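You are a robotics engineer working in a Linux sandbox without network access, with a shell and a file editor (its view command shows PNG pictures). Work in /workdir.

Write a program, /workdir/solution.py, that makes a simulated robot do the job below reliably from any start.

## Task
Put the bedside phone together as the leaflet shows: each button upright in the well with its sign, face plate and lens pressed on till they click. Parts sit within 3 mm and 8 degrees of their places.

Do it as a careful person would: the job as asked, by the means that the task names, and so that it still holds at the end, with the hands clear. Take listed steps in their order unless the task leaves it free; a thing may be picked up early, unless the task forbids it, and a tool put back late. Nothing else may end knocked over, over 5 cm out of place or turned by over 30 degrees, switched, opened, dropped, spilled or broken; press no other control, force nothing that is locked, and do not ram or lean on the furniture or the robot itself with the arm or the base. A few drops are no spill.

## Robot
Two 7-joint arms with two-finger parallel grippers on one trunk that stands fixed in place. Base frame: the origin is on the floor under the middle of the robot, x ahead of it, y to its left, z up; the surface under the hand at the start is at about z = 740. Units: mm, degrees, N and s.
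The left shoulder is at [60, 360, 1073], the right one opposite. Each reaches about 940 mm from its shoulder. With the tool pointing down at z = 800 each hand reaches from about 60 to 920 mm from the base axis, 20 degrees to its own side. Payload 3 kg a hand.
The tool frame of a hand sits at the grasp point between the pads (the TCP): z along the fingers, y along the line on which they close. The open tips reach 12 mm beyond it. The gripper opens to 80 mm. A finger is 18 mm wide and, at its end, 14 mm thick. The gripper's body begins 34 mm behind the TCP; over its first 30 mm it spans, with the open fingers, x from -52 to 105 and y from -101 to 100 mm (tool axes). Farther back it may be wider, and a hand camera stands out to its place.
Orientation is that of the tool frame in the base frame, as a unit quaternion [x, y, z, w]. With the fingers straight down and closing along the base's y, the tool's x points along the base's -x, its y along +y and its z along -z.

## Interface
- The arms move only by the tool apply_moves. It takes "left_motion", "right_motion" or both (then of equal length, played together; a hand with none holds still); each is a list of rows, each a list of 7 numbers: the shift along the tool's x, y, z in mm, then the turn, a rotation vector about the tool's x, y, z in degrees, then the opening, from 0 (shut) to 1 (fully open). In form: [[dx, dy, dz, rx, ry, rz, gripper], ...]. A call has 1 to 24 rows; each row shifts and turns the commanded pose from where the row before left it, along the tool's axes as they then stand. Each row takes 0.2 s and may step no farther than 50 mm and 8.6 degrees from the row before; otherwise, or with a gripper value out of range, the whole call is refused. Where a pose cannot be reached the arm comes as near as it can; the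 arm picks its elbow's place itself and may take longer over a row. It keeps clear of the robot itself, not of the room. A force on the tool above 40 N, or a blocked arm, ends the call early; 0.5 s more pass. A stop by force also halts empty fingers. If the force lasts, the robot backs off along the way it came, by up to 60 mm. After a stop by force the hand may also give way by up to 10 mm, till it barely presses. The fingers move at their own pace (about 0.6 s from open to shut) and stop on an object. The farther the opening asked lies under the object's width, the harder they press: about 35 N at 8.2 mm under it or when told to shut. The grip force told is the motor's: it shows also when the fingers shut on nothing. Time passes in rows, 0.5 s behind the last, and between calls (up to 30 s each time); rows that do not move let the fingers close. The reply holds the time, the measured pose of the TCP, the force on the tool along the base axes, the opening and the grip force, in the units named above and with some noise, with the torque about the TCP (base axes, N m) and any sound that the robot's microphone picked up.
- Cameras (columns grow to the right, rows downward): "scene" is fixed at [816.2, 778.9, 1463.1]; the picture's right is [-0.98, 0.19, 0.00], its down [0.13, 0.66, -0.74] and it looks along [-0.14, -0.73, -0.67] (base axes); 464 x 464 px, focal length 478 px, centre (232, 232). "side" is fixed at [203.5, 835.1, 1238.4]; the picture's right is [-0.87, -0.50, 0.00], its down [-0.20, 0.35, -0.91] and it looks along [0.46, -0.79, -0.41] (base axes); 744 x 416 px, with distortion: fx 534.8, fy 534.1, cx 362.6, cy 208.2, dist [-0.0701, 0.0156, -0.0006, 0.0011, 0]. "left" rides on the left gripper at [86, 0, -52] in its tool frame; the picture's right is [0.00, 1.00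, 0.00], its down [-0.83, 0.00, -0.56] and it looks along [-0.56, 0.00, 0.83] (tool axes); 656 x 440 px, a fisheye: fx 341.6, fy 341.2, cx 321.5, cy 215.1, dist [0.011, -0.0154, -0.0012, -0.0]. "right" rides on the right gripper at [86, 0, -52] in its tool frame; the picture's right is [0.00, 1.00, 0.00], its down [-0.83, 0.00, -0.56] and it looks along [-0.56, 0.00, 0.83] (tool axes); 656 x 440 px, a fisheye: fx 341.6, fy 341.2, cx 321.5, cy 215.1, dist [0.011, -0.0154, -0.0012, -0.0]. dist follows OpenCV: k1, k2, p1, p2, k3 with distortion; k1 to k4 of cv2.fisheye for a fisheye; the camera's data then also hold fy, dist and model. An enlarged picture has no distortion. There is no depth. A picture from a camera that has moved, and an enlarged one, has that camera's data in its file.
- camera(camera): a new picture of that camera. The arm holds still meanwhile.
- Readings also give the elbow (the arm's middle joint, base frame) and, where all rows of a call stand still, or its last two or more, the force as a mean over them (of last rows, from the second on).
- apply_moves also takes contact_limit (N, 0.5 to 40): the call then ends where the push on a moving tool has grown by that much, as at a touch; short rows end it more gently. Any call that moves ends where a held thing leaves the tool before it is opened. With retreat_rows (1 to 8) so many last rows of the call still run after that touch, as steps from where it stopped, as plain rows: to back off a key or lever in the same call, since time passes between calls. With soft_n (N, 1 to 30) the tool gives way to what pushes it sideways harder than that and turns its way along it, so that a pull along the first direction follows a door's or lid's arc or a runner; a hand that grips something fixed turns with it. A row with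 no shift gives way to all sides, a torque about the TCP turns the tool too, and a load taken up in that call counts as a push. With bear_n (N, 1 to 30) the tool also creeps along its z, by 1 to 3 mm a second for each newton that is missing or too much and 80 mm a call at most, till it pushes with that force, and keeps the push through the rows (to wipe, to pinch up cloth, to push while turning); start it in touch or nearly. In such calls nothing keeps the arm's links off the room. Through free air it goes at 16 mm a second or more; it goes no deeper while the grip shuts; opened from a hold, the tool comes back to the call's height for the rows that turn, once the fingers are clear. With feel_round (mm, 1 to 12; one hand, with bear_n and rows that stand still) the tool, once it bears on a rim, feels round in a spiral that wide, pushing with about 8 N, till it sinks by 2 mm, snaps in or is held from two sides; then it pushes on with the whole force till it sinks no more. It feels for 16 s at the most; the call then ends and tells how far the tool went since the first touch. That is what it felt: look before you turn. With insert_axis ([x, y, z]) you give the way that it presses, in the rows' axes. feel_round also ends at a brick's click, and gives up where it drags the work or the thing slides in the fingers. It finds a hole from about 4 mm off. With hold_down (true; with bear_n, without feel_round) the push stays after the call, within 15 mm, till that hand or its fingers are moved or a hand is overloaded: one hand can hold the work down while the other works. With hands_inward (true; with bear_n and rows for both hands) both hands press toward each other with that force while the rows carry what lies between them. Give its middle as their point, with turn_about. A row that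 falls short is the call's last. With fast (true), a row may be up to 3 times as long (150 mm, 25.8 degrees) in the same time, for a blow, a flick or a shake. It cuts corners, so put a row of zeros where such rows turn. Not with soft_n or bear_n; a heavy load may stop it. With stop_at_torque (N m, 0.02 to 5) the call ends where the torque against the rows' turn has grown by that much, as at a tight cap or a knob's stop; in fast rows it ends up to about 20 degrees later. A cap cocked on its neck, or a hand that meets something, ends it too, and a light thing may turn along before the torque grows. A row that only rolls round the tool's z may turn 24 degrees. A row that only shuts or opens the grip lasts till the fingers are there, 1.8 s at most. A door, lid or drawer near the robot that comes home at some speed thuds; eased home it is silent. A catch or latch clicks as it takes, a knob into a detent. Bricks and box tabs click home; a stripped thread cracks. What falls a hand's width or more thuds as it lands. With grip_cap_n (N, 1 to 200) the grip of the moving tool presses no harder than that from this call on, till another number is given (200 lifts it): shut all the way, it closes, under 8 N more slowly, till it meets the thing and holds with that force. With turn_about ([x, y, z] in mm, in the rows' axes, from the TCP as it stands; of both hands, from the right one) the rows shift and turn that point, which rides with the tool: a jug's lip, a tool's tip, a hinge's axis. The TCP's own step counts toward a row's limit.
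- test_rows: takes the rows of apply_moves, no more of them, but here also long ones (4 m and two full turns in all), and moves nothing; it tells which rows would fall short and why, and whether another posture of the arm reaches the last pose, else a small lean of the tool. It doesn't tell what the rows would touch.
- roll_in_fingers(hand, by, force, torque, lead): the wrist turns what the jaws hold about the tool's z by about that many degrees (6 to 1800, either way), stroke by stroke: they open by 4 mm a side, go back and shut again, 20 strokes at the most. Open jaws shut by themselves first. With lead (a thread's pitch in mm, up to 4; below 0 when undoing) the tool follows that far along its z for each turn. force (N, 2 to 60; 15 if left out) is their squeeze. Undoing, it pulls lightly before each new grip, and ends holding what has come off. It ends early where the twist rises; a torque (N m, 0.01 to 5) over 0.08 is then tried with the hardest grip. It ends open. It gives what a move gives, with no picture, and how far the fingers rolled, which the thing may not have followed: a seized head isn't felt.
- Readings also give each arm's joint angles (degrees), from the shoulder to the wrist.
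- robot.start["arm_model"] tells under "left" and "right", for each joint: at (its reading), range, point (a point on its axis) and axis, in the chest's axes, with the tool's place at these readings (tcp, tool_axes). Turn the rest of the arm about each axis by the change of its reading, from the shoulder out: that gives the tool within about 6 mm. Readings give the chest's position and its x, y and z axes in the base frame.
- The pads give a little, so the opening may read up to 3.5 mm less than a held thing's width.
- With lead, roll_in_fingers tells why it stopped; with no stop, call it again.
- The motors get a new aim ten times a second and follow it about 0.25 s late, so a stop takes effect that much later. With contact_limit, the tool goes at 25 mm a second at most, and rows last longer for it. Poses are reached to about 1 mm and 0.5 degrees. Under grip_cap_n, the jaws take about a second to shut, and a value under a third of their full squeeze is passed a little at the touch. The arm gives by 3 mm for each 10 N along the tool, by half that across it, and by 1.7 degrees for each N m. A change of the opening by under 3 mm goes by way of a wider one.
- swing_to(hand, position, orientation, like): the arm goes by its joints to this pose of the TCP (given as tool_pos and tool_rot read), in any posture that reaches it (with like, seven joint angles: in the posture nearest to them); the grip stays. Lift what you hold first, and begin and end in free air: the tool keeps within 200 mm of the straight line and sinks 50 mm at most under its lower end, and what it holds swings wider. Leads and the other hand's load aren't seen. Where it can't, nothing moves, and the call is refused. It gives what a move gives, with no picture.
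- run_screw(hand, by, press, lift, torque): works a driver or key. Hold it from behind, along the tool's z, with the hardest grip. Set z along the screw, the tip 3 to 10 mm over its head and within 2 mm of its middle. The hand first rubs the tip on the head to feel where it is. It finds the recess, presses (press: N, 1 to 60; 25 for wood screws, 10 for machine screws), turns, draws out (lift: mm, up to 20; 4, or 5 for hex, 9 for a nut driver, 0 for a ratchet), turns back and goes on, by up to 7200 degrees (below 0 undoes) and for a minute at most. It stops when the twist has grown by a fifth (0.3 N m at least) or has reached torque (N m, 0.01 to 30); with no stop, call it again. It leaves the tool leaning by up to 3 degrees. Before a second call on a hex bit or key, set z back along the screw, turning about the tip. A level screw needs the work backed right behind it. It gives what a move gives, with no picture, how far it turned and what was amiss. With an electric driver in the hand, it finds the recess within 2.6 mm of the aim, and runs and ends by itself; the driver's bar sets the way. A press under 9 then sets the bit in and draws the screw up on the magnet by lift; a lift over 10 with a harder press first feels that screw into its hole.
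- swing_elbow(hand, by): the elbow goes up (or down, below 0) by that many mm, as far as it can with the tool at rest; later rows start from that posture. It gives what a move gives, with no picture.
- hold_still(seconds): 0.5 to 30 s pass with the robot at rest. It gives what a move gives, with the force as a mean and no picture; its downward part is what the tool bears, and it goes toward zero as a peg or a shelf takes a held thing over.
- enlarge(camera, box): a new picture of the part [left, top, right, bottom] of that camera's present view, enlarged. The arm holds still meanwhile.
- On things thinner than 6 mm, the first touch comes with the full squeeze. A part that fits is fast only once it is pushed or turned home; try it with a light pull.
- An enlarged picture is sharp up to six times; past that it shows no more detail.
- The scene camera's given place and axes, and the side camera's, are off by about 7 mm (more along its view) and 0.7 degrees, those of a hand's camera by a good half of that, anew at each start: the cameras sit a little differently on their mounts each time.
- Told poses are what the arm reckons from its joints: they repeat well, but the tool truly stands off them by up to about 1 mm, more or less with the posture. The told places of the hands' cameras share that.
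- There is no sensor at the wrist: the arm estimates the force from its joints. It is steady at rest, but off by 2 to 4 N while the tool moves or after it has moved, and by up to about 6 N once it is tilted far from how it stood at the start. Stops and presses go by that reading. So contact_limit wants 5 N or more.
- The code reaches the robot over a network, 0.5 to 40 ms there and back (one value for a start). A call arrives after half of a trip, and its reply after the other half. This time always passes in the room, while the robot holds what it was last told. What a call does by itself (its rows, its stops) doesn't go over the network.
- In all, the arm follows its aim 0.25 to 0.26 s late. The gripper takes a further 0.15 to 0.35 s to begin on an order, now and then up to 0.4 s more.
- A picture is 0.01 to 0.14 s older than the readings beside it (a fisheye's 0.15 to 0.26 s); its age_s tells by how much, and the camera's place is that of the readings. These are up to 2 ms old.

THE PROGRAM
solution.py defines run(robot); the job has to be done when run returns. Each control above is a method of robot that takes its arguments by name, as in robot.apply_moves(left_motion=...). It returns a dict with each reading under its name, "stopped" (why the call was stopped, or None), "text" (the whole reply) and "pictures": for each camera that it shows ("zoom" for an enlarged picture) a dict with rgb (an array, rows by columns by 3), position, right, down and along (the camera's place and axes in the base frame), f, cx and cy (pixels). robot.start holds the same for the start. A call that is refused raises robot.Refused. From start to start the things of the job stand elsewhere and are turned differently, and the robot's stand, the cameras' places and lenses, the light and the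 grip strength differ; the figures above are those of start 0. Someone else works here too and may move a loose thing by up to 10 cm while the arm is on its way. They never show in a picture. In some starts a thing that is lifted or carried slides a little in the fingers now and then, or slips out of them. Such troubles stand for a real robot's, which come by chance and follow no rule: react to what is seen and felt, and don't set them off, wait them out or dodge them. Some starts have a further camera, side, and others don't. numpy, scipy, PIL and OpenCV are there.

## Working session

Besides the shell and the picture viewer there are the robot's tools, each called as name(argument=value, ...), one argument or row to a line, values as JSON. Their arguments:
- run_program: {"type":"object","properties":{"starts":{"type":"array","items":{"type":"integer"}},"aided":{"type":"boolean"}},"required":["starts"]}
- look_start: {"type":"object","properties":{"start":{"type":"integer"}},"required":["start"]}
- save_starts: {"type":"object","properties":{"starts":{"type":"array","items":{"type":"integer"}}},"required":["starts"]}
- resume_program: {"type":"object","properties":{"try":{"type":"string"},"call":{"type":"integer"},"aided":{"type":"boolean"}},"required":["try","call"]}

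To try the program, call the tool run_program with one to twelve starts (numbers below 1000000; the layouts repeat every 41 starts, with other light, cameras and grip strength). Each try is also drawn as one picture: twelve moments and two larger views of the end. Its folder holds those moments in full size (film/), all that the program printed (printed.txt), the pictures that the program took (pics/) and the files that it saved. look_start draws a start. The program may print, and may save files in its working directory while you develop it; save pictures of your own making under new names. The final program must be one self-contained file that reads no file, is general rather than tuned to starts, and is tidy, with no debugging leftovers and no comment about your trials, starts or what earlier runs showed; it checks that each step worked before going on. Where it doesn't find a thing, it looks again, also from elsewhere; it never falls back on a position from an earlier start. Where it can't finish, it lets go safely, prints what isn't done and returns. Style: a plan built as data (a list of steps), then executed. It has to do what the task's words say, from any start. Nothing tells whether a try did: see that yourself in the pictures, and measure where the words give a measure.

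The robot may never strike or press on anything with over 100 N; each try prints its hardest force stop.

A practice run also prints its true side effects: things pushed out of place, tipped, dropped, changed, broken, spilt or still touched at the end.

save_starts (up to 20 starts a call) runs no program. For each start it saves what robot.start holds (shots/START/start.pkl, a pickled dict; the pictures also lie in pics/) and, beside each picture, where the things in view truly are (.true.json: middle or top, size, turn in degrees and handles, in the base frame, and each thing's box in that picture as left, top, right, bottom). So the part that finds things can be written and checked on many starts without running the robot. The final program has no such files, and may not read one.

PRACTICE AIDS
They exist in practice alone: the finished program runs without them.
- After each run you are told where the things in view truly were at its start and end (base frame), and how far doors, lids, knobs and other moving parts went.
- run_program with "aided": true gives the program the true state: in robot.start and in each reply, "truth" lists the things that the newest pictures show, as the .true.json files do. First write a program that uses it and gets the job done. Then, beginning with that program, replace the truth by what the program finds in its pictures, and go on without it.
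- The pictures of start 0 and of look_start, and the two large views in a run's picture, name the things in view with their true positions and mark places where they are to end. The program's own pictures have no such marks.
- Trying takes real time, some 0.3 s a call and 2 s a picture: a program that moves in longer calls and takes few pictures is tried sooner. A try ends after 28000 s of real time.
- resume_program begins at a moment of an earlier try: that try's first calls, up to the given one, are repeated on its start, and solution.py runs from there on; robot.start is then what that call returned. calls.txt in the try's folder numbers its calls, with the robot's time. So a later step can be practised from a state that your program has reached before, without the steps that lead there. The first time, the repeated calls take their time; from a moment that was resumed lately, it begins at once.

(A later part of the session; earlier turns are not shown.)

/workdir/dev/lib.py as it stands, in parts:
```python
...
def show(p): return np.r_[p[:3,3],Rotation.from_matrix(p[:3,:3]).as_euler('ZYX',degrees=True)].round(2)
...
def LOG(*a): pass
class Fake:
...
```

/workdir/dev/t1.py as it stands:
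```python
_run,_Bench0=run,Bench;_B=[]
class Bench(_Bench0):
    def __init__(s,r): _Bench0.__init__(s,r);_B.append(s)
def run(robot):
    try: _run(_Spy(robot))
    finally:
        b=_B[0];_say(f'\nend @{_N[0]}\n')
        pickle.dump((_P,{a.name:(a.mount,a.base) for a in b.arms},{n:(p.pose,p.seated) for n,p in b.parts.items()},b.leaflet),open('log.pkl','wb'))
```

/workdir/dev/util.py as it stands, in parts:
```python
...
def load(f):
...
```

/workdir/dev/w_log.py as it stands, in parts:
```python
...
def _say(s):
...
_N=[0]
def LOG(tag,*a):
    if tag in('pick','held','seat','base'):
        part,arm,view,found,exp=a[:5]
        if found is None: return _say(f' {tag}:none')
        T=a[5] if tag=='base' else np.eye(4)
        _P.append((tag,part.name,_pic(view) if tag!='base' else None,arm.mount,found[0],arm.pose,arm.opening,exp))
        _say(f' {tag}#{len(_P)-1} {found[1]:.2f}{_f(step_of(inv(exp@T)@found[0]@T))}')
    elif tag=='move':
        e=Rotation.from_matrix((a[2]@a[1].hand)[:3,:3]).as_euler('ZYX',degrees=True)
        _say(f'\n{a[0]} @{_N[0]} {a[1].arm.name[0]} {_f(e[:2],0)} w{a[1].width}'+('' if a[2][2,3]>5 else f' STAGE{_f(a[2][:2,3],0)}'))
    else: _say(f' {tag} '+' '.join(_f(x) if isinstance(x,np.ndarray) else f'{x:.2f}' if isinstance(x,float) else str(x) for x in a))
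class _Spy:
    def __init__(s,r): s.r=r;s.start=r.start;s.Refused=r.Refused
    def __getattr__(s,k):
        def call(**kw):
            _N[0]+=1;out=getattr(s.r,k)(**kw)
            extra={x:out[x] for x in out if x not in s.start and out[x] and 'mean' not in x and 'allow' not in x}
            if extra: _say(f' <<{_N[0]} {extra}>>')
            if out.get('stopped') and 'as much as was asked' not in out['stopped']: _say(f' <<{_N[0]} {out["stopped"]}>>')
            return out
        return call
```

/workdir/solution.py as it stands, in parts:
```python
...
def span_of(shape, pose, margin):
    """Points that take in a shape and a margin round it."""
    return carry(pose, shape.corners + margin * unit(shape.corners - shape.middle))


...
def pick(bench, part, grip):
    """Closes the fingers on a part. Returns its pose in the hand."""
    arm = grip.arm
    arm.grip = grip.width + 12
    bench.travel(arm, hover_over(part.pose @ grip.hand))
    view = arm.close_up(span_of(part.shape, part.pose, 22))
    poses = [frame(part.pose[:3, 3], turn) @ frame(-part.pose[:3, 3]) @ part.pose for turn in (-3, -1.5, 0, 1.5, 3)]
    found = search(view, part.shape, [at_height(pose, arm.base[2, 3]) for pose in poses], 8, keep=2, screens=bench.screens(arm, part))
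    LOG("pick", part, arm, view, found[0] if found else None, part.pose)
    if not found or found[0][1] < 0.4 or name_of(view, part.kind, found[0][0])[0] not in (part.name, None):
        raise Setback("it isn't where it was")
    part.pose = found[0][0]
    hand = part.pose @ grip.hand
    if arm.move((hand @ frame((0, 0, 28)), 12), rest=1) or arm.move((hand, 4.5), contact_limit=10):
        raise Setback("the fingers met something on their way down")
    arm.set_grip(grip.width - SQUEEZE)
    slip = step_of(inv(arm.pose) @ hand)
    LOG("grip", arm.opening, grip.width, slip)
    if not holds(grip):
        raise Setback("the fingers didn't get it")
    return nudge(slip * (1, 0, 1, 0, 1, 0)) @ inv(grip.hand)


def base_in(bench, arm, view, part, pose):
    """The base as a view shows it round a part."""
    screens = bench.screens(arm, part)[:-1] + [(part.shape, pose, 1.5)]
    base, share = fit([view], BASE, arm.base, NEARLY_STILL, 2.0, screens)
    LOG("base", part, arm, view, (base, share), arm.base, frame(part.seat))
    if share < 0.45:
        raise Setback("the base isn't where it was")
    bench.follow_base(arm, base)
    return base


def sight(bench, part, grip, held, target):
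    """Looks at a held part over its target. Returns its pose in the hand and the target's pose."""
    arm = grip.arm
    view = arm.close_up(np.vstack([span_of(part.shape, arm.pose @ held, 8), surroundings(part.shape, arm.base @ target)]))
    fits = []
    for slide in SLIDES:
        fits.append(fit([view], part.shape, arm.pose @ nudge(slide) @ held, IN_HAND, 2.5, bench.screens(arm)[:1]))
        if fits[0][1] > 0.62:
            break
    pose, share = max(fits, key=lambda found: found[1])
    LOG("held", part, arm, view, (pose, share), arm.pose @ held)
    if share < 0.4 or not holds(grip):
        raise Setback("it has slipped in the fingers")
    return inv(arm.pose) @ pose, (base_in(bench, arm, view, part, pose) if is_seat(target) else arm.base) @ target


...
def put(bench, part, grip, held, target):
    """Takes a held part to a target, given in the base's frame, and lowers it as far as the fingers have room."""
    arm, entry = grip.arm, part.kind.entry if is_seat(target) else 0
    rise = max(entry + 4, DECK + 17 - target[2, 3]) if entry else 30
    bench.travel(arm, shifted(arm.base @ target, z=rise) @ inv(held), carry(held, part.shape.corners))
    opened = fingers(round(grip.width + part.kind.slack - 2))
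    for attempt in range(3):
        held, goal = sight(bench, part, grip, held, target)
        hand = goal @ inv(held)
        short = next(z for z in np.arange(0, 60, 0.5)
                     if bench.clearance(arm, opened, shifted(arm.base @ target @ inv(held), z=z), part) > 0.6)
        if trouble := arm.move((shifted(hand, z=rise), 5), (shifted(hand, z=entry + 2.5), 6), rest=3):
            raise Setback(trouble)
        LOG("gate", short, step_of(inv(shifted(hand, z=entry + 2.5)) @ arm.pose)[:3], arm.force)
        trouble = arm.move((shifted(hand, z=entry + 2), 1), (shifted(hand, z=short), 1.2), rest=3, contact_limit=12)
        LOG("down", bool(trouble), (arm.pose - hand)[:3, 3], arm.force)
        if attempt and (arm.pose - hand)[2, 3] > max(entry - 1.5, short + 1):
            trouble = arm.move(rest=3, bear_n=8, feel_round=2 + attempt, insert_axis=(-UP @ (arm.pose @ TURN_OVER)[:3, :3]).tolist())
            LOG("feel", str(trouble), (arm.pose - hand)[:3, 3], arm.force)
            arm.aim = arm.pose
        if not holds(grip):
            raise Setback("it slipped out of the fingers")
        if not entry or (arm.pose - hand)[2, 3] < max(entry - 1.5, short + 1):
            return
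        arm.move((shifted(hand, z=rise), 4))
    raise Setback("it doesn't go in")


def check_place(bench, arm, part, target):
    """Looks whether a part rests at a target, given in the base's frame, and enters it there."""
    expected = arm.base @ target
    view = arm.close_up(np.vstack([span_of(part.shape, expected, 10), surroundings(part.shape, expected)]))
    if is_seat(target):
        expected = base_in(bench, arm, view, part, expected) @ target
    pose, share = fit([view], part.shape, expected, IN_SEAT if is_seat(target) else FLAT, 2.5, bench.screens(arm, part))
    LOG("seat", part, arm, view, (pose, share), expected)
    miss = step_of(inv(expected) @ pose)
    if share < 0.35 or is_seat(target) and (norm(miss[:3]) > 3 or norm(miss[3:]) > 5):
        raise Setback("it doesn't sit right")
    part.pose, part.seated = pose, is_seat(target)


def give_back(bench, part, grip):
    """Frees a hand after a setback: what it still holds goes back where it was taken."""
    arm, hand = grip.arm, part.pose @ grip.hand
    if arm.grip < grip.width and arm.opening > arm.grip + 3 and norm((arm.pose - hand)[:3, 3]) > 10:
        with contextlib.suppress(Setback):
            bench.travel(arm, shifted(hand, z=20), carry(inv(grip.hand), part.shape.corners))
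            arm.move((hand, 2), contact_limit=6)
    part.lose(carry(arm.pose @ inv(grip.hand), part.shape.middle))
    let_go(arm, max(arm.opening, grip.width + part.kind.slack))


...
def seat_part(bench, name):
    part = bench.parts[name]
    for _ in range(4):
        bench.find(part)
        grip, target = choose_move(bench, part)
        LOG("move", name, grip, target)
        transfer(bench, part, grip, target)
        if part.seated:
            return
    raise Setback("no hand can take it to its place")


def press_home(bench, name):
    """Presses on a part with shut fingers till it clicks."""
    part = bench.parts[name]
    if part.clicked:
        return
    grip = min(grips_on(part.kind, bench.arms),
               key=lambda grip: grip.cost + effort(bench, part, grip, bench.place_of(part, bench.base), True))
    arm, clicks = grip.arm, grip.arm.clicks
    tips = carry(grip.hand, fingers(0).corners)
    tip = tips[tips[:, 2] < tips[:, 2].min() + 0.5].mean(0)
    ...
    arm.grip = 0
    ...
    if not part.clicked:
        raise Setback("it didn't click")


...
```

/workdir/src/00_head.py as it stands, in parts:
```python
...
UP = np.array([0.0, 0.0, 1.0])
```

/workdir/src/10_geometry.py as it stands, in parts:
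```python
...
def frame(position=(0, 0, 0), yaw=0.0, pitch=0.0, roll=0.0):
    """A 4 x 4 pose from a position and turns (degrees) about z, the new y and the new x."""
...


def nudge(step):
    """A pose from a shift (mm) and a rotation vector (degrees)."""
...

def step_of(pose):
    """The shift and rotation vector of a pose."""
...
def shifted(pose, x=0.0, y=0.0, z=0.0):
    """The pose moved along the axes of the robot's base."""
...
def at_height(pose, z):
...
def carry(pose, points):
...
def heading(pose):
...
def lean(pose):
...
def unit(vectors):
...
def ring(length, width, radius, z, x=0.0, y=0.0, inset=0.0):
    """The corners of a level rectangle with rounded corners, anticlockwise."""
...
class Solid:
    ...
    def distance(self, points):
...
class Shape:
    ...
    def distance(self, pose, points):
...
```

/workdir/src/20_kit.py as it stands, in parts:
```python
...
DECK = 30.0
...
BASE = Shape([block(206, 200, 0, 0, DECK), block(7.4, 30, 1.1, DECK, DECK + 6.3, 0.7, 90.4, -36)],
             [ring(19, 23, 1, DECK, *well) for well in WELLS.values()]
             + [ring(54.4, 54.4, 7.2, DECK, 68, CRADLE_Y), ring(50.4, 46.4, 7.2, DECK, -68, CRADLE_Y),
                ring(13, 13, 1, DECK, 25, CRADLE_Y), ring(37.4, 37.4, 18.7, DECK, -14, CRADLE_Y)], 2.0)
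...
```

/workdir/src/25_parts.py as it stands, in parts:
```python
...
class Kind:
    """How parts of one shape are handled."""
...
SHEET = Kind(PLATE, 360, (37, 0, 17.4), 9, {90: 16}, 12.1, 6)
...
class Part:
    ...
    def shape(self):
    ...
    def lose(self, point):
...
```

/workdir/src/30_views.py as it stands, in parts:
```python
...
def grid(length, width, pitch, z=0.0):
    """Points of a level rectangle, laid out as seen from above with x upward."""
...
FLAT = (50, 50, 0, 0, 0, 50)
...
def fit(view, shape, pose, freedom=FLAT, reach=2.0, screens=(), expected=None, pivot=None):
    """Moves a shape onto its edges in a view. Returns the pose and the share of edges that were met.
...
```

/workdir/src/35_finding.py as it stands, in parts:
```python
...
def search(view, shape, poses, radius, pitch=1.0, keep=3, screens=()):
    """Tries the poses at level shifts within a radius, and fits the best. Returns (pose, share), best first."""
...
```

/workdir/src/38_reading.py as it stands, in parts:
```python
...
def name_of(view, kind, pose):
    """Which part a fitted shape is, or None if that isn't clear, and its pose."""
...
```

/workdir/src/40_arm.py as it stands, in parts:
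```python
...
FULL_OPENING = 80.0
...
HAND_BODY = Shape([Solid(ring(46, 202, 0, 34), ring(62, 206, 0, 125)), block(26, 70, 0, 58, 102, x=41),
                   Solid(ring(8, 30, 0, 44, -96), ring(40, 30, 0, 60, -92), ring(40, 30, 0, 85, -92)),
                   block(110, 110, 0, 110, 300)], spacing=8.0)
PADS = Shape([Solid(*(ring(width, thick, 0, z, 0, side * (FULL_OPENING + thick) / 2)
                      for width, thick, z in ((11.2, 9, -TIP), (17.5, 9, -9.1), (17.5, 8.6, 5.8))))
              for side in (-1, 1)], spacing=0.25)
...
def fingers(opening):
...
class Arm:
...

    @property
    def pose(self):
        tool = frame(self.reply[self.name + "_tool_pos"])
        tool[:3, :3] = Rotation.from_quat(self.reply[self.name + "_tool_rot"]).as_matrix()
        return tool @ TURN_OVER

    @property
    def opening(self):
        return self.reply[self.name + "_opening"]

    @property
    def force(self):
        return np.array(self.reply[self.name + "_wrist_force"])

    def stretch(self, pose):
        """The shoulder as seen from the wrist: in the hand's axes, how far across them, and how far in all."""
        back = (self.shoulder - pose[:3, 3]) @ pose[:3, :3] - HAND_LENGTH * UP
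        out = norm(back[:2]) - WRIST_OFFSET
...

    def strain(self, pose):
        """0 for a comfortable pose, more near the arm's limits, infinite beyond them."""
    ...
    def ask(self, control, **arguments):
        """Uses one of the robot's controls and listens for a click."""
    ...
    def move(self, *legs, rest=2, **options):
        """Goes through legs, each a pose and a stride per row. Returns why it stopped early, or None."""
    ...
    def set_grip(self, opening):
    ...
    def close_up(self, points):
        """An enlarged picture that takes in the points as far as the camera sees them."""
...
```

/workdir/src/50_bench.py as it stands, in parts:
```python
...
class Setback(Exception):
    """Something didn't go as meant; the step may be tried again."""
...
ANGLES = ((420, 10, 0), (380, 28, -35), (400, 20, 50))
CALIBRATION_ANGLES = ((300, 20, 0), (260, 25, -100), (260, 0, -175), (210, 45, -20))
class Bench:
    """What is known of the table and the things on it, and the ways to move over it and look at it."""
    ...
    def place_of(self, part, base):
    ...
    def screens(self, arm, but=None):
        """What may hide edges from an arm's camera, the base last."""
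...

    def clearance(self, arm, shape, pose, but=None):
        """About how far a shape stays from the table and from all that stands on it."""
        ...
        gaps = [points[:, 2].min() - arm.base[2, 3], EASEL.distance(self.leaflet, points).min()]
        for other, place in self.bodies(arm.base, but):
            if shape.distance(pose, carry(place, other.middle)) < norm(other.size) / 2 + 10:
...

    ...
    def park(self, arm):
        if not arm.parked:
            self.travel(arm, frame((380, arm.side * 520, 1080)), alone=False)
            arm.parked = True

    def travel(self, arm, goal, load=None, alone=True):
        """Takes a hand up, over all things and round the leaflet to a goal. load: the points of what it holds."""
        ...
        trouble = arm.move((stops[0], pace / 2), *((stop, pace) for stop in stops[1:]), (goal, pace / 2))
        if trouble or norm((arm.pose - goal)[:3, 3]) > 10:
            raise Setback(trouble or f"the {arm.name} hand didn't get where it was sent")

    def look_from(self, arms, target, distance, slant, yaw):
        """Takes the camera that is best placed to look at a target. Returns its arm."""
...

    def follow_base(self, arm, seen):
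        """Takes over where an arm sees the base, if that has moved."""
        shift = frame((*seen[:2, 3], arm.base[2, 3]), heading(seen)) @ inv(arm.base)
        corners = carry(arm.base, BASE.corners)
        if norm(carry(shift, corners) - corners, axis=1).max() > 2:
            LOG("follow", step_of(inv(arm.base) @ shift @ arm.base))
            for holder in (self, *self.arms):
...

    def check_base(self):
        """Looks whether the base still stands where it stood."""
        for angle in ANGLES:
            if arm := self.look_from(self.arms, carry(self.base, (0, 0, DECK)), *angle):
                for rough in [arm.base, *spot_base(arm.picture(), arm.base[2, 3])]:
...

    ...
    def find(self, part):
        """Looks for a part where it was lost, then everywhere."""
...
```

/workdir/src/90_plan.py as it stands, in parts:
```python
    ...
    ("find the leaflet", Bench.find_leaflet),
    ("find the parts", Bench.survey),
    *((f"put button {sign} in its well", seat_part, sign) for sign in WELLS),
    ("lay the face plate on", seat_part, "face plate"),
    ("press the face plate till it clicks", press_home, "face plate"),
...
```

```bash
cd /workdir && cat > src/55_planning.py <<'E'
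# ---------------------------------------------------------------- choosing grips
# A place is a part's pose in the frame of the phone's base.

PITCHES = (0, -10, 10, -20, 20, -26, 30, -32, 38, 46, 54)
PAD_MIDDLE = np.array([0, 0, -3.0])
HOVER = 55.0
REGRIP_COST = 1.0


@dataclass(eq=False)
class Grip:
    """A way for one arm to hold a part."""

    arm: Arm
    hand: np.ndarray     # the hand's pose in the part's frame
    gape: float          # the opening with which the fingers come
    width: float = None  # the opening at which they hold; None for a rough grip

    @property
    def cost(self):
        return 0.5 * (lean(self.hand) / 45) ** 2 + 0.1 * self.arm.parked

    @property
    def slack(self):
        """The opening with which the fingers leave."""
        return self.width + 8 if self.width else self.gape


def hand_at(point, yaw, pitch, lowest):
    """A hand with its pads on the upright through a point and its fingertips at a height."""
    hand = frame(point, yaw, pitch) @ frame(-PAD_MIDDLE)
    return shifted(hand, z=lowest - carry(hand, PADS.corners)[:, 2].min())


def grips_on(kind, arms):
    """All ways to hold an upright part squarely from above."""
    return [Grip(arm, hand_at(kind.handle, yaw + flip, pitch, kind.handle[2] - kind.depth), width + 12, width)
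            for arm, (yaw, width), flip, pitch in itertools.product(arms, kind.widths.items(), (0, 180), PITCHES)]


def scoops_on(kind, arms):
    """Rough grips from any side: the fingers go down beside a small part and sweep it between them."""
    gape = norm(kind.shape.size[:2]) + 8
    aside = (FULL_OPENING - gape) / 2
    return [Grip(arm, hand_at((0, 0, 0), yaw, pitch, 3) @ frame((0, side * aside, 0)), gape + 2 * abs(side) * aside)
            for side, arm, yaw, pitch in itertools.product((0, -1, 1), arms, range(0, 360, 10), PITCHES) if aside > 0]


def hover_over(hand):
    return hand @ frame((0, 0, HOVER))


def is_seat(place):
    return place[2, 3] > 15


def effort(bench, part, grip, place):
    """How awkward a grip on a part is at a place; infinite where it can't be done."""
    arm = grip.arm
    hand = shifted(arm.base @ place @ grip.hand, z=part.kind.drop * is_seat(place))
    cost = max(arm.strain(hand), arm.strain(hover_over(hand)))
    if np.isinf(cost) or arm.side * hand[1, 3] < -220:
        return np.inf
    tips = bench.clearance(arm, fingers(round(grip.slack if is_seat(place) else grip.gape)), hand, part)
    body = min(bench.clearance(arm, HAND_BODY, pose, part) for pose in (hand, hover_over(hand)))
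    if tips < 0.3 or body < 4:
        return np.inf
    return cost + 0.5 * max(0, 1 - body / 12)


def free_places(bench, part, avoid=()):
    """A few places on the table, near the base, where a part can be set down and taken again."""
    radius = norm(part.shape.size[:2]) / 2
    points = carry(bench.base, grid(315, 705, 15).reshape(-1, 3) - (90, 0, 0))
    bodies = [*bench.bodies(bench.base, part), *avoid]
    room = np.min([shape.distance(pose, points + 2 * UP) for shape, pose in bodies], axis=0) - radius
    merit = room.clip(None, 60) - 0.1 * np.abs(points[:, 1]) - 0.05 * np.abs(points[:, 0] - bench.base[0, 3] + 170)
    chosen = []
    for point in points[[index for index in np.argsort(-merit) if room[index] > 15]]:
        if len(chosen) < 4 and all(norm(point - other) > 70 for other in chosen):
            chosen += [point] * any(chart.holds(point, radius + 20) for chart in bench.maps)
    return [inv(bench.base) @ frame(point, yaw) for point in chosen for yaw in range(0, 360, 45)]


def choose_move(bench, part, avoid=()):
    """The grip for a part and where to take it: its seat, or a place on the table to take it anew.

    With bodies to avoid it goes to a place on the table that is clear of them.
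    """
    here = inv(bench.base) @ part.pose
    grips = grips_on(part.kind, bench.arms)
    seats = [frame(part.seat, yaw) for yaw in range(0, 360, part.period)]

    def feasible(candidates, places):
        costs = ((grip.cost + effort(bench, part, grip, place), grip, place) for grip in candidates for place in places)
        return sorted((item for item in costs if item[0] < np.inf), key=lambda item: item[0])

    picks, puts = feasible(grips, [here]), feasible(grips, seats)
    picks = picks or feasible(scoops_on(part.kind, bench.arms), [here])[:12]
    moves = [(first + second - grip.cost, grip, seat)
             for first, grip, _ in picks for second, same, seat in puts if same is grip and not avoid]
    if picks and puts and all(move[0] > picks[0][0] + puts[0][0] + REGRIP_COST for move in moves):
        for place in free_places(bench, part, avoid):
            stay = functools.cache(lambda grip: effort(bench, part, grip, place))
            first, grip = min(((cost + stay(grip), grip) for cost, grip, _ in picks), key=lambda item: item[0])
            moves.append((first + min(cost + stay(other) for cost, other, _ in puts) + REGRIP_COST, grip, place))
    cost, grip, place = min(moves, key=lambda move: move[0], default=(np.inf, None, None))
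    if np.isinf(cost):
        raise Setback("no hand can take it there")
    return grip, place


E
cat > src/60_hands.py <<'E'
# ---------------------------------------------------------------- handling parts

AS_GRIPPED = (0.3, 1, 4, 1, 2, 1)
SLIPPED = (3, 1, 4, 4, 10, 1)
SLIDES = [(0, 0, z, roll, pitch, 0) for z in (0, -4) for roll, pitch in ((0, 0), (0, -10), (0, 10), (-6, 0), (6, 0))]
NEARLY_STILL = (3, 3, 0.7, 0.2, 0.2, 0.7)
IN_SEAT = (1, 1, 1, 1, 1, 2)


def span_of(shape, pose, margin):
    """Points that take in a shape and a margin round it."""
    return carry(pose, shape.corners + margin * unit(shape.corners - shape.middle))


def holding(arm):
    return arm.grip == 0 and arm.opening > 6


def let_go(arm, opening):
    arm.set_grip(opening)
    arm.move((shifted(arm.aim, z=10), 4), (hover_over(shifted(arm.aim, z=10)), 15))


def grasp(grip, hand):
    """Lowers the open fingers from over a pose and shuts them there."""
    arm = grip.arm
    if arm.move((hand @ frame((0, 0, 28)), 12), rest=1) or arm.move((hand, 4.5), contact_limit=10):
        raise Setback("the fingers met something on their way down")
    arm.set_grip(0)
    LOG("grip", arm.opening)
    if not holding(arm) or grip.width and abs(arm.opening - grip.width) > 4:
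        raise Setback("the fingers didn't get it")


def pick(bench, part, grip):
    """Takes a last look at a part and shuts the fingers on it. Returns its pose in the hand."""
    arm = grip.arm
    arm.grip = grip.gape
    bench.travel(arm, hover_over(part.pose @ grip.hand))
    view = arm.close_up(span_of(part.shape, part.pose, 22))
    poses = [at_height(part.pose, arm.base[2, 3]) @ frame(yaw=turn) for turn in (-3, -1.5, 0, 1.5, 3)]
    found = search(view, part.shape, poses, 8, keep=2, screens=bench.screens(arm, part))
    LOG("pick", part, arm, view, found[0] if found else None, part.pose)
    if not found or found[0][1] < 0.4 or name_of(view, part.kind, found[0][0])[0] not in (part.name, None):
        raise Setback("it isn't where it was")
    part.pose = found[0][0]
    grasp(grip, part.pose @ grip.hand)
    miss = step_of(inv(arm.pose) @ part.pose @ grip.hand)
    return nudge(miss * (1, 0, 1, 0, 1, 0)) @ inv(grip.hand)


def sight(bench, part, grip, held, place):
    """Looks at a held part over a place. Returns its pose in the hand and the pose of that place."""
    arm, expected = grip.arm, grip.arm.pose @ held
    view = arm.close_up(np.vstack([span_of(part.shape, expected, 8),
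                                   carry(arm.base @ place, ring(*part.shape.size[:2] + 80, 30, 10))]))
    *screens, _ = bench.screens(arm, part)
    pivot = frame(part.kind.handle - UP * part.kind.depth / 2, heading(grip.hand))
    pose, share = max((fit(view, part.shape, expected @ pivot @ nudge(slide) @ inv(pivot), SLIPPED, 2.5, screens[:1], expected, pivot)
                       for slide in SLIDES), key=lambda found: found[1])
    slide = step_of(inv(expected @ pivot) @ pose @ pivot)
    if abs(slide[0]) < 3 and norm(slide[3:]) < 3:
        pose, _ = fit(view, part.shape, pose, AS_GRIPPED, 1.0, screens[:1], expected, pivot)
    LOG("held", part, arm, view, (pose, share), expected)
    if share < 0.4 or not holding(arm):
        raise Setback("it has slipped in the fingers")
    base = arm.base
    if is_seat(place):
        screens.append((part.shape, pose, 1.5))
        starts = search(view, BASE, [base @ frame(yaw=turn) for turn in (-1, 0, 1)], 5, 0.7, 2, screens)
        base, share = max((fit(view, BASE, start, NEARLY_STILL, 1.5, screens) for start, _ in [(base, 0), *starts]),
                          key=lambda found: found[1])
        LOG("base", part, arm, view, (base, share), arm.base, place)
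        if share < 0.4:
            raise Setback("the base isn't where it was")
        bench.follow_base(arm, base, place)
    return inv(arm.pose) @ pose, base @ place


def lower(arm, hand, entry, short):
    """Lowers a hand to a height over a pose, circling a little where the part catches. Returns whether it got there."""
    if trouble := arm.move((shifted(hand, z=entry + 8), 5), (shifted(hand, z=entry + 2.5), 6), rest=2):
        raise Setback(trouble)
    arm.move((shifted(hand, z=entry + 1.5), 1.5), (shifted(hand, z=short), 1.2), contact_limit=12)
    LOG("down", short, (arm.pose - hand)[:3, 3])
    for radius in (1.0, 2.0):
        if (height := (arm.pose - hand)[2, 3]) > short + 0.8 and height > entry - 2.5 and entry and holding(arm):
            z = max(short, height - 2)
            circle = [shifted(hand, *radius * unit(point)[:2], z) for point in ring(2, 2, 1, 0)]
            arm.move(*((pose, 3) for pose in circle), (shifted(hand, z=z), 3), rest=1)
            arm.move((shifted(hand, z=short), 1.2), contact_limit=12)
            LOG("wiggle", (arm.pose - hand)[:3, 3])
    return (arm.pose - hand)[2, 3] < max(entry - 1.5, short + 0.8, 3)


def put(bench, part, grip, held, place):
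    """Takes a held part to a place and lowers it as far as the fingers have room."""
    arm, entry = grip.arm, part.kind.entry * is_seat(place)
    rise = max(entry + 10, DECK + 17 - place[2, 3]) if entry else 25
    for _ in range(2):
        bench.travel(arm, shifted(arm.base @ place, z=rise) @ inv(held), carry(held, part.shape.corners))
        held, goal = sight(bench, part, grip, held, place) if grip.width else (held, arm.base @ place)
        short = next(z for z in itertools.count(0, 0.25) if 0.6 < bench.clearance(
            arm, fingers(round(grip.slack)), shifted(goal @ inv(held), z=z), part, goal @ inv(place)))
        arrived = lower(arm, goal @ inv(held), entry, max(short, part.kind.drop * (part.kind is SHEET)))
        if not holding(arm):
            raise Setback("it slipped out of the fingers")
        if arrived:
            return
    raise Setback("it doesn't go in")


def check_place(bench, arm, part, place):
    """Looks whether a part rests at a place, and enters it there."""
    expected = arm.base @ place
    view = arm.close_up(span_of(part.shape, expected, 25))
    pose, share = fit(view, part.shape, expected, IN_SEAT if is_seat(place) else FLAT, 2.5, bench.screens(arm, part))
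    LOG("seat", part, arm, view, (pose, share), expected)
    miss = step_of(inv(expected) @ pose)
    if share < 0.4 or is_seat(place) and (norm(miss[:3]) > 3.5 or norm(miss[3:]) > 5):
        raise Setback("it doesn't sit right")
    part.pose, part.seated = pose, is_seat(place)


def give_back(bench, part, grip):
    """Frees a hand after a setback: what it still holds goes back where it was taken."""
    arm, hand = grip.arm, part.pose @ grip.hand
    if holding(arm) and norm((arm.pose - hand)[:3, 3]) > 10:
        with contextlib.suppress(Setback):
            bench.travel(arm, shifted(hand, z=20), carry(inv(grip.hand), part.shape.corners))
            arm.move((hand, 2), contact_limit=6)
    part.lose(carry(arm.pose @ inv(grip.hand), part.shape.middle))
    let_go(arm, max(arm.opening, grip.slack))


def transfer(bench, part, grip, place):
    """Moves a part from where it lies to a place."""
    LOG("move", part.name, grip, place)
    clicks = grip.arm.clicks
    try:
        put(bench, part, grip, pick(bench, part, grip), place)
    except Setback:
        give_back(bench, part, grip)
        raise
    let_go(grip.arm, grip.slack)
    part.lose(carry(bench.base @ place, part.shape.middle))
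    part.clicked = grip.arm.clicks > clicks
    if grip.width:
        check_place(bench, grip.arm, part, place)


def seat_part(bench, name):
    part = bench.parts[name]
    for _ in range(4):
        bench.find(part)
        transfer(bench, part, *choose_move(bench, part))
        if part.seated:
            return
    raise Setback("no hand can take it to its place")


def press_home(bench, name):
    """Presses on a part with shut fingers till it clicks."""
    part = bench.parts[name]
    if part.clicked:
        return
    grip = min(grips_on(part.kind, bench.arms), key=lambda grip: grip.cost + effort(bench, part, grip, frame(part.seat)))
    arm, clicks = grip.arm, grip.arm.clicks
    tips = carry(grip.hand, fingers(0).corners)
    tip = tips[tips[:, 2] < tips[:, 2].min() + 0.5].mean(0)
    hand = bench.place_of(part, arm.base) @ shifted(grip.hand, *(part.kind.handle - tip))
    arm.grip = 0
    bench.travel(arm, shifted(hand, z=12))
    for force in (18, 30):
        if not part.clicked:
            arm.move((shifted(hand, z=4), 2), rest=1)
            arm.move((shifted(hand, z=-12), 0.75), rest=1, contact_limit=force)
            LOG("press", (arm.pose - hand)[:3, 3])
            arm.move((shifted(hand, z=12), 4))
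            part.clicked = arm.clicks > clicks
    arm.move((hover_over(hand), 15))
    if not part.clicked:
        raise Setback("it didn't click")


FRONT_WALL = Kind(BASE, 360, (-93.25, -8, DECK), 6, {90: 19.5}, 0)
PULLS = (0, 25, 35, 45)


def draw_base_near(bench):
    """Where a seat is out of both arms' reach, draws the base nearer by its front wall."""
    def reached(part, pull):
        hands = [(grip.arm, shifted(bench.base, x=-pull) @ frame(part.seat) @ grip.hand) for grip in grips_on(part.kind, bench.arms)]
        return any(arm.strain(hand) + arm.strain(hover_over(hand)) < np.inf for arm, hand in hands)

    pull = next((pull for pull in PULLS if all(reached(part, pull - 3) for part in bench.parts.values())), PULLS[-1])
    LOG("pull", pull)
    if not pull:
        return
    goal = shifted(bench.base, x=-pull)
    for part in bench.parts.values():
        bench.find(part)
        if BASE.distance(goal, carry(part.pose, part.shape.corners)).min() < 20 and part.pose[0, 3] < goal[0, 3]:
            transfer(bench, part, *choose_move(bench, part, [(BASE, goal)]))
    grip = min((grip for grip in grips_on(FRONT_WALL, bench.arms) if lean(grip.hand) < 1),
               key=lambda grip: grip.arm.strain(bench.base @ grip.hand))
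    arm, hand = grip.arm, grip.arm.base @ grip.hand
    arm.grip = grip.width + 5
    bench.travel(arm, hover_over(hand))
    try:
        grasp(grip, hand)
        arm.move((shifted(hand, x=-pull), 3), contact_limit=30)
        LOG("pulled", (arm.pose - hand)[:3, 3], arm.force)
        bench.follow_base(arm, arm.pose @ inv(grip.hand))
    finally:
        let_go(arm, grip.width + 5)
    bench.check_base()


E
python - <<'E'
p='/workdir/src/50_bench.py';s=open(p).read()
s=s.replace("""    def clearance(self, arm, shape, pose, but=None):""","""    def clearance(self, arm, shape, pose, but=None, base=None):""")
s=s.replace("for other, place in self.bodies(arm.base, but):","for other, place in self.bodies(arm.base if base is None else base, but):")
s=s.replace("frame((380, arm.side * 520, 1080)), alone","frame((480, arm.side * 600, 1020)), alone")
s=s.replace("""        if trouble or norm((arm.pose - goal)[:3, 3]) > 10:
""","""        if load is None and arm.twisted and arm.untwist():
            return self.travel(arm, goal, alone=alone)
        if trouble or norm((arm.pose - goal)[:3, 3]) > 10:
""")
s=s.replace("""    def follow_base(self, arm, seen):
        \"\"\"Takes over where an arm sees the base, if that has moved.\"\"\"
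        shift = frame((*seen[:2, 3], arm.base[2, 3]), heading(seen)) @ inv(arm.base)
        corners = carry(arm.base, BASE.corners)
        if norm(carry(shift, corners) - corners, axis=1).max() > 2:
""","""    def follow_base(self, arm, seen, place=np.eye(4)):
        \"\"\"Takes over where an arm sees the base round a place, if that has moved.\"\"\"
        before, now = arm.base @ place, seen @ place
        shift = frame((*now[:2, 3], 0), heading(now)) @ inv(frame((*before[:2, 3], 0), heading(before)))
        if norm((now - before)[:2, 3]) > 1.7 or abs(heading(shift)) > 1:
""")
s=s.replace("""        for angle in ANGLES:
            if arm := self.look_from(self.arms, carry(self.base, (0, 0, DECK)), *angle):""","""        for angle in (CALIBRATION_ANGLES[0], *ANGLES[1:]):
            if arm := self.look_from(self.arms, carry(self.base, (0, 0, DECK)), *angle):""")
open(p,'w').write(s)
p='/workdir/src/40_arm.py';s=open(p).read()
s=s.replace("""    def stretch(self, pose):""","""    @property
    def twisted(self):
        \"\"\"Whether the shoulder has turned over, which leaves its joints little room.\"\"\"
        return np.abs(self.reply[self.name + "_joint angles"])[[0, 2]].max() > 95

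    def untwist(self):
        \"\"\"Swings the arm back into its usual posture, high over the table's edge. Returns whether that worked.\"\"\"
        home = frame((540, self.side * 400, 1020))
        self.move((shifted(self.aim, x=-40, z=max(0, 950 - self.aim[2, 3])), 30), (home, 44))
        with contextlib.suppress(self.robot.Refused):
            self.reply = self.ask("swing_to", hand=self.name, position=home[:3, 3].tolist(), orientation=[0, 1, 0, 0],
                                  like=[0, 0, 0, 130, 0, 55, 0])
            self.aim = self.pose
        LOG("untwist", self.twisted)
        return not self.twisted

    def stretch(self, pose):""")
open(p,'w').write(s)
p='/workdir/src/90_plan.py';s=open(p).read()
s=s.replace("""Bench.survey),
""","""Bench.survey),
    ("bring the base within reach", draw_base_near),
""")
open(p,'w').write(s)
p='/workdir/dev/w_log.py';s=open(p).read()
a=s.index('class _Spy')
s=s[:a].replace("w{a[1].width}","w{a[1].width}")+'''_J=[]
class _Spy:
    def __init__(s,r): s.r=r;s.start=r.start;s.Refused=r.Refused
    def __getattr__(s,k):
        def call(**kw):
            _N[0]+=1;out=getattr(s.r,k)(**kw)
            _J.append((_N[0],k,{x:out[x] for x in out if x not in('pictures','text')}))
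            extra={x:out[x] for x in out if x not in s.start and out[x] and not any(w in x for w in('mean','allow','stops so far','stopped in'))}
            if extra: _say(f' <<{_N[0]} {extra}>>')
            if out.get('stopped') and 'as much as was asked' not in out['stopped']: _say(f' <<{_N[0]} {out["stopped"][:130]}>>')
            return out
        return call
'''
open(p,'w').write(s)
p='/workdir/dev/t1.py';s=open(p).read()
s+="        pickle.dump(_J,open('calls.pkl','wb'))\n"
open(p,'w').write(s)
E
cat > dev/s5.py <<'E'
from lib import *
import time
Ls=pickle.load(open('dev/layouts.pkl','rb'))
known={3:frame((859,152,740),-1.7),11:frame((829,126,740),2.3),12:frame((840,-45,740),.6)}
class M:
    def __init__(s,b): s.b=b
    def holds(s,p,r): return p[0]-r>s.b[0,3]-260
for s,name in((3,'4'),(4,'6'),(5,'2'),(11,'5'),(15,'8')):
    B,leaf,T=Ls[s]
    b=Bench(Fake());b.base=frame((*B,740));b.leaflet=known.get(s,leaf);b.maps=[M(b.base)]
    for a in b.arms:a.base=b.base
    for n,t in T.items(): b.parts['plunger' if n=='hook' else n].pose=frame((*t['centre'][:2],740),t['yaw']+90)
    p=b.parts[name];t=time.time()
    try:
        g,pl=choose_move(b,p);h=p.pose@g.hand;print(s,show(h),g.gape,g.width,show(pl),round(g.arm.stretch(h)[2]),b.clearance(g.arm,HAND_BODY,h,p).round(),round(time.time()-t,1))
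    except Setback as e: print(s,e)
E
python dev/s5.py; dev/mk; python --version
```

```text
3 [ 875.13 -131.33  768.91   57.    -32.      0.  ] 31 19 [-26.  -8.  20.   0.   0.   0.] 703 13.0 0.1
4 [ 859.56 -255.34  756.38   55.    -20.      0.  ] 80.0 None [-225.  135.    0. -135.    0.    0.] 689 16.0 2.3
5 [ 918.75 -243.41  769.02   18.    -26.     -0.  ] 31 19 [ -2. -36.  20.   0.   0.   0.] 715 4.0 0.1
11 no hand can take it there
15 [ 924.03 -203.12  768.22  156.     46.      0.  ] 27 15 [-225. -225.    0.    0.    0.    0.] 714 30.0 0.5
Python 3.13.15
```

```bash
cd /workdir && cat >> dev/s5.py <<'E'
    if s==11:
        for g in scoops_on(p.kind,b.arms):
            h=p.pose@g.hand;st=max(g.arm.strain(h),g.arm.strain(hover_over(h)))
            c=min(b.clearance(g.arm,HAND_BODY,q,p) for q in(h,hover_over(h))) if g.arm.stretch(h)[2]<735 else -99
            if c>-12: print(show(h)[3:5],round(g.gape),round(st,1),round(g.arm.stretch(h)[2]),round(c),end=' | ')
E
python dev/s5.py | cut -c1-2500; python - <<'E'
import glob,json
from PIL import Image
fs=sorted(glob.glob('/workdir/runs/015_start11/pics/*.png'));print(len(fs),[f.split('/')[-1] for f in fs[10:20]])
E
```

```text
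3 [ 875.13 -131.33  768.91   57.    -32.      0.  ] 31 19 [-26.  -8.  20.   0.   0.   0.] 703 13.0 0.1
4 [ 859.56 -255.34  756.38   55.    -20.      0.  ] 80.0 None [-225.  135.    0. -135.    0.    0.] 689 16.0 2.3
5 [ 918.75 -243.41  769.02   18.    -26.     -0.  ] 31 19 [ -2. -36.  20.   0.   0.   0.] 715 4.0 0.1
11 no hand can take it there
[ 31. -26.] 36 inf 726 -6 | [ 31. -32.] 36 0.9 717 -4 | [ 41. -26.] 36 inf 730 0 | [ 41. -32.] 36 inf 721 1 | [ 51. -32.] 36 inf 728 1 | [-159.   38.] 36 1.6 707 -10 | [-159.   46.] 36 inf 703 -5 | [-159.   54.] 36 inf 705 -4 | [-149.   30.] 36 inf 719 -4 | [-149.   38.] 36 inf 710 -2 | [-149.   46.] 36 inf 704 2 | [-149.   54.] 36 inf 703 5 | [-139.   30.] 36 inf 724 3 | [-139.   38.] 36 inf 714 7 | [-139.   46.] 36 inf 708 10 | [-139.   54.] 36 inf 705 3 | [-129.   30.] 36 inf 731 1 | [-129.   38.] 36 inf 722 6 | [-129.   46.] 36 inf 715 1 | [-129.   54.] 36 inf 711 -3 | [-119.   38.] 36 inf 732 9 | [-119.   46.] 36 inf 727 9 | [-119.   54.] 36 inf 724 6 | [ 31. -26.] 80 inf 733 -8 | [ 31. -32.] 80 inf 723 -5 | [ 41. -32.] 80 inf 732 1 | [-159.   38.] 80 inf 705 -11 | [-159.   46.] 80 inf 701 -6 | [-159.   54.] 80 inf 703 -2 | [-149.   20.] 80 inf 732 -12 | [-149.   30.] 80 inf 713 -4 | [-149.   38.] 80 inf 703 0 | [-149.   46.] 80 inf 698 3 | [-149.   54.] 80 inf 698 6 | [-139.   30.] 80 inf 714 -9 | [-139.   38.] 80 inf 704 0 | [-139.   46.] 80 inf 698 9 | [-139.   54.] 80 inf 695 3 | [-129.   38.] 80 inf 708 -2 | [-129.   46.] 80 inf 702 1 | [-129.   54.] 80 inf 698 -3 | [-119.   38.] 80 inf 716 -2 | [-119.   46.] 80 inf 710 3 | [-119.   54.] 80 inf 707 0 | [-109.   30.] 80 inf 734 -8 | [-109.   38.] 80 inf 727 2 | [-109.   46.] 80 inf 724 14 | [-109.   54.] 80 inf 722 6 | [ 31. -20.] 80 inf 732 -11 | [ 31. -26.] 80 inf 720 -7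 | [ 31. -32.] 80 0.6 710 -3 | [ 41. -20.] 80 inf 732 -2 | [ 41. -26.] 80 inf 720 2 | [ 41. -32.] 80 0.7 711 1 | [ 51. -20.] 80 inf 734 1 | [ 51. -26.] 80 inf 723 7 | [ 51. -32.] 80 1.0 715 1 | [ 61. -26.] 80 inf 729 12 | [ 61. -32.] 80 inf 722 1 | [ 71. -32.] 80 inf 732 1 | [-159.   38.] 80 inf 710 -10 | [-159.   46.] 80 inf 706 -7 | [-159.   54.] 80 inf 707 -3 | [-149.   30.] 80 inf 726 -6 | [-149.   38.] 80 inf 716 -1 | [-149.   46.] 80 inf 711 3 | [-149.   54.] 80 inf 709 6 | [-139.   30.] 80 inf 735 4 | [-139.   38.] 80 inf 725 8 | [-139.   46.] 80 inf 718 11 | [-139.   54.] 80 inf 715 6 | [-129.   46.] 80 inf 729 17 | [-129.   54.] 80 inf 725 6 | 15 [ 924.03 -203.12  768.22  156.     46.      0.  ] 27 15 [-225. -225.    0.    0.    0.    0.] 714 30.0 0.5
70 ['017_zoom.png', '021_zoom.png', '024_zoom.png', '026_zoom.png', '029_zoom.png', '031_zoom.png', '033_zoom.png', '036_zoom.png', '037_zoom.png', '038_zoom.png']
```

```bash
cd /workdir && python - <<'E'
p='/workdir/src/55_planning.py';s=open(p).read()
s=s.replace("hand_at((0, 0, 0), yaw, pitch, 3)","hand_at((0, 0, 0), yaw, pitch, 5)")
s=s.replace("PITCHES = (0, -10, 10, -20, 20, -26, 30, -32, 38, 46, 54)","PITCHES = (0, -10, 10, -20, 20, -25, -29, 30, -32, 38, 46, 54)")
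open(p,'w').write(s)
E
sed -i '/if s==11:/,$d' dev/s5.py; python dev/s5.py; dev/mk
```

```text
3 [ 875.21 -131.22  768.99   57.    -29.      0.  ] 31 19 [-26.  -8.  20.   0.   0.   0.] 707 19.0 0.1
4 [ 861.87 -252.32  758.38   45.    -20.      0.  ] 80.0 None [-225.  135.    0.  -90.    0.    0.] 684 13.0 2.5
5 [ 918.79 -243.39  769.02   18.    -25.      0.  ] 31 19 [ -2. -36.  20.   0.   0.   0.] 717 6.0 0.1
11 no hand can take it there
15 [ 924.03 -203.12  768.22  156.     46.      0.  ] 27 15 [-225. -225.    0.    0.    0.    0.] 714 30.0 0.6
```

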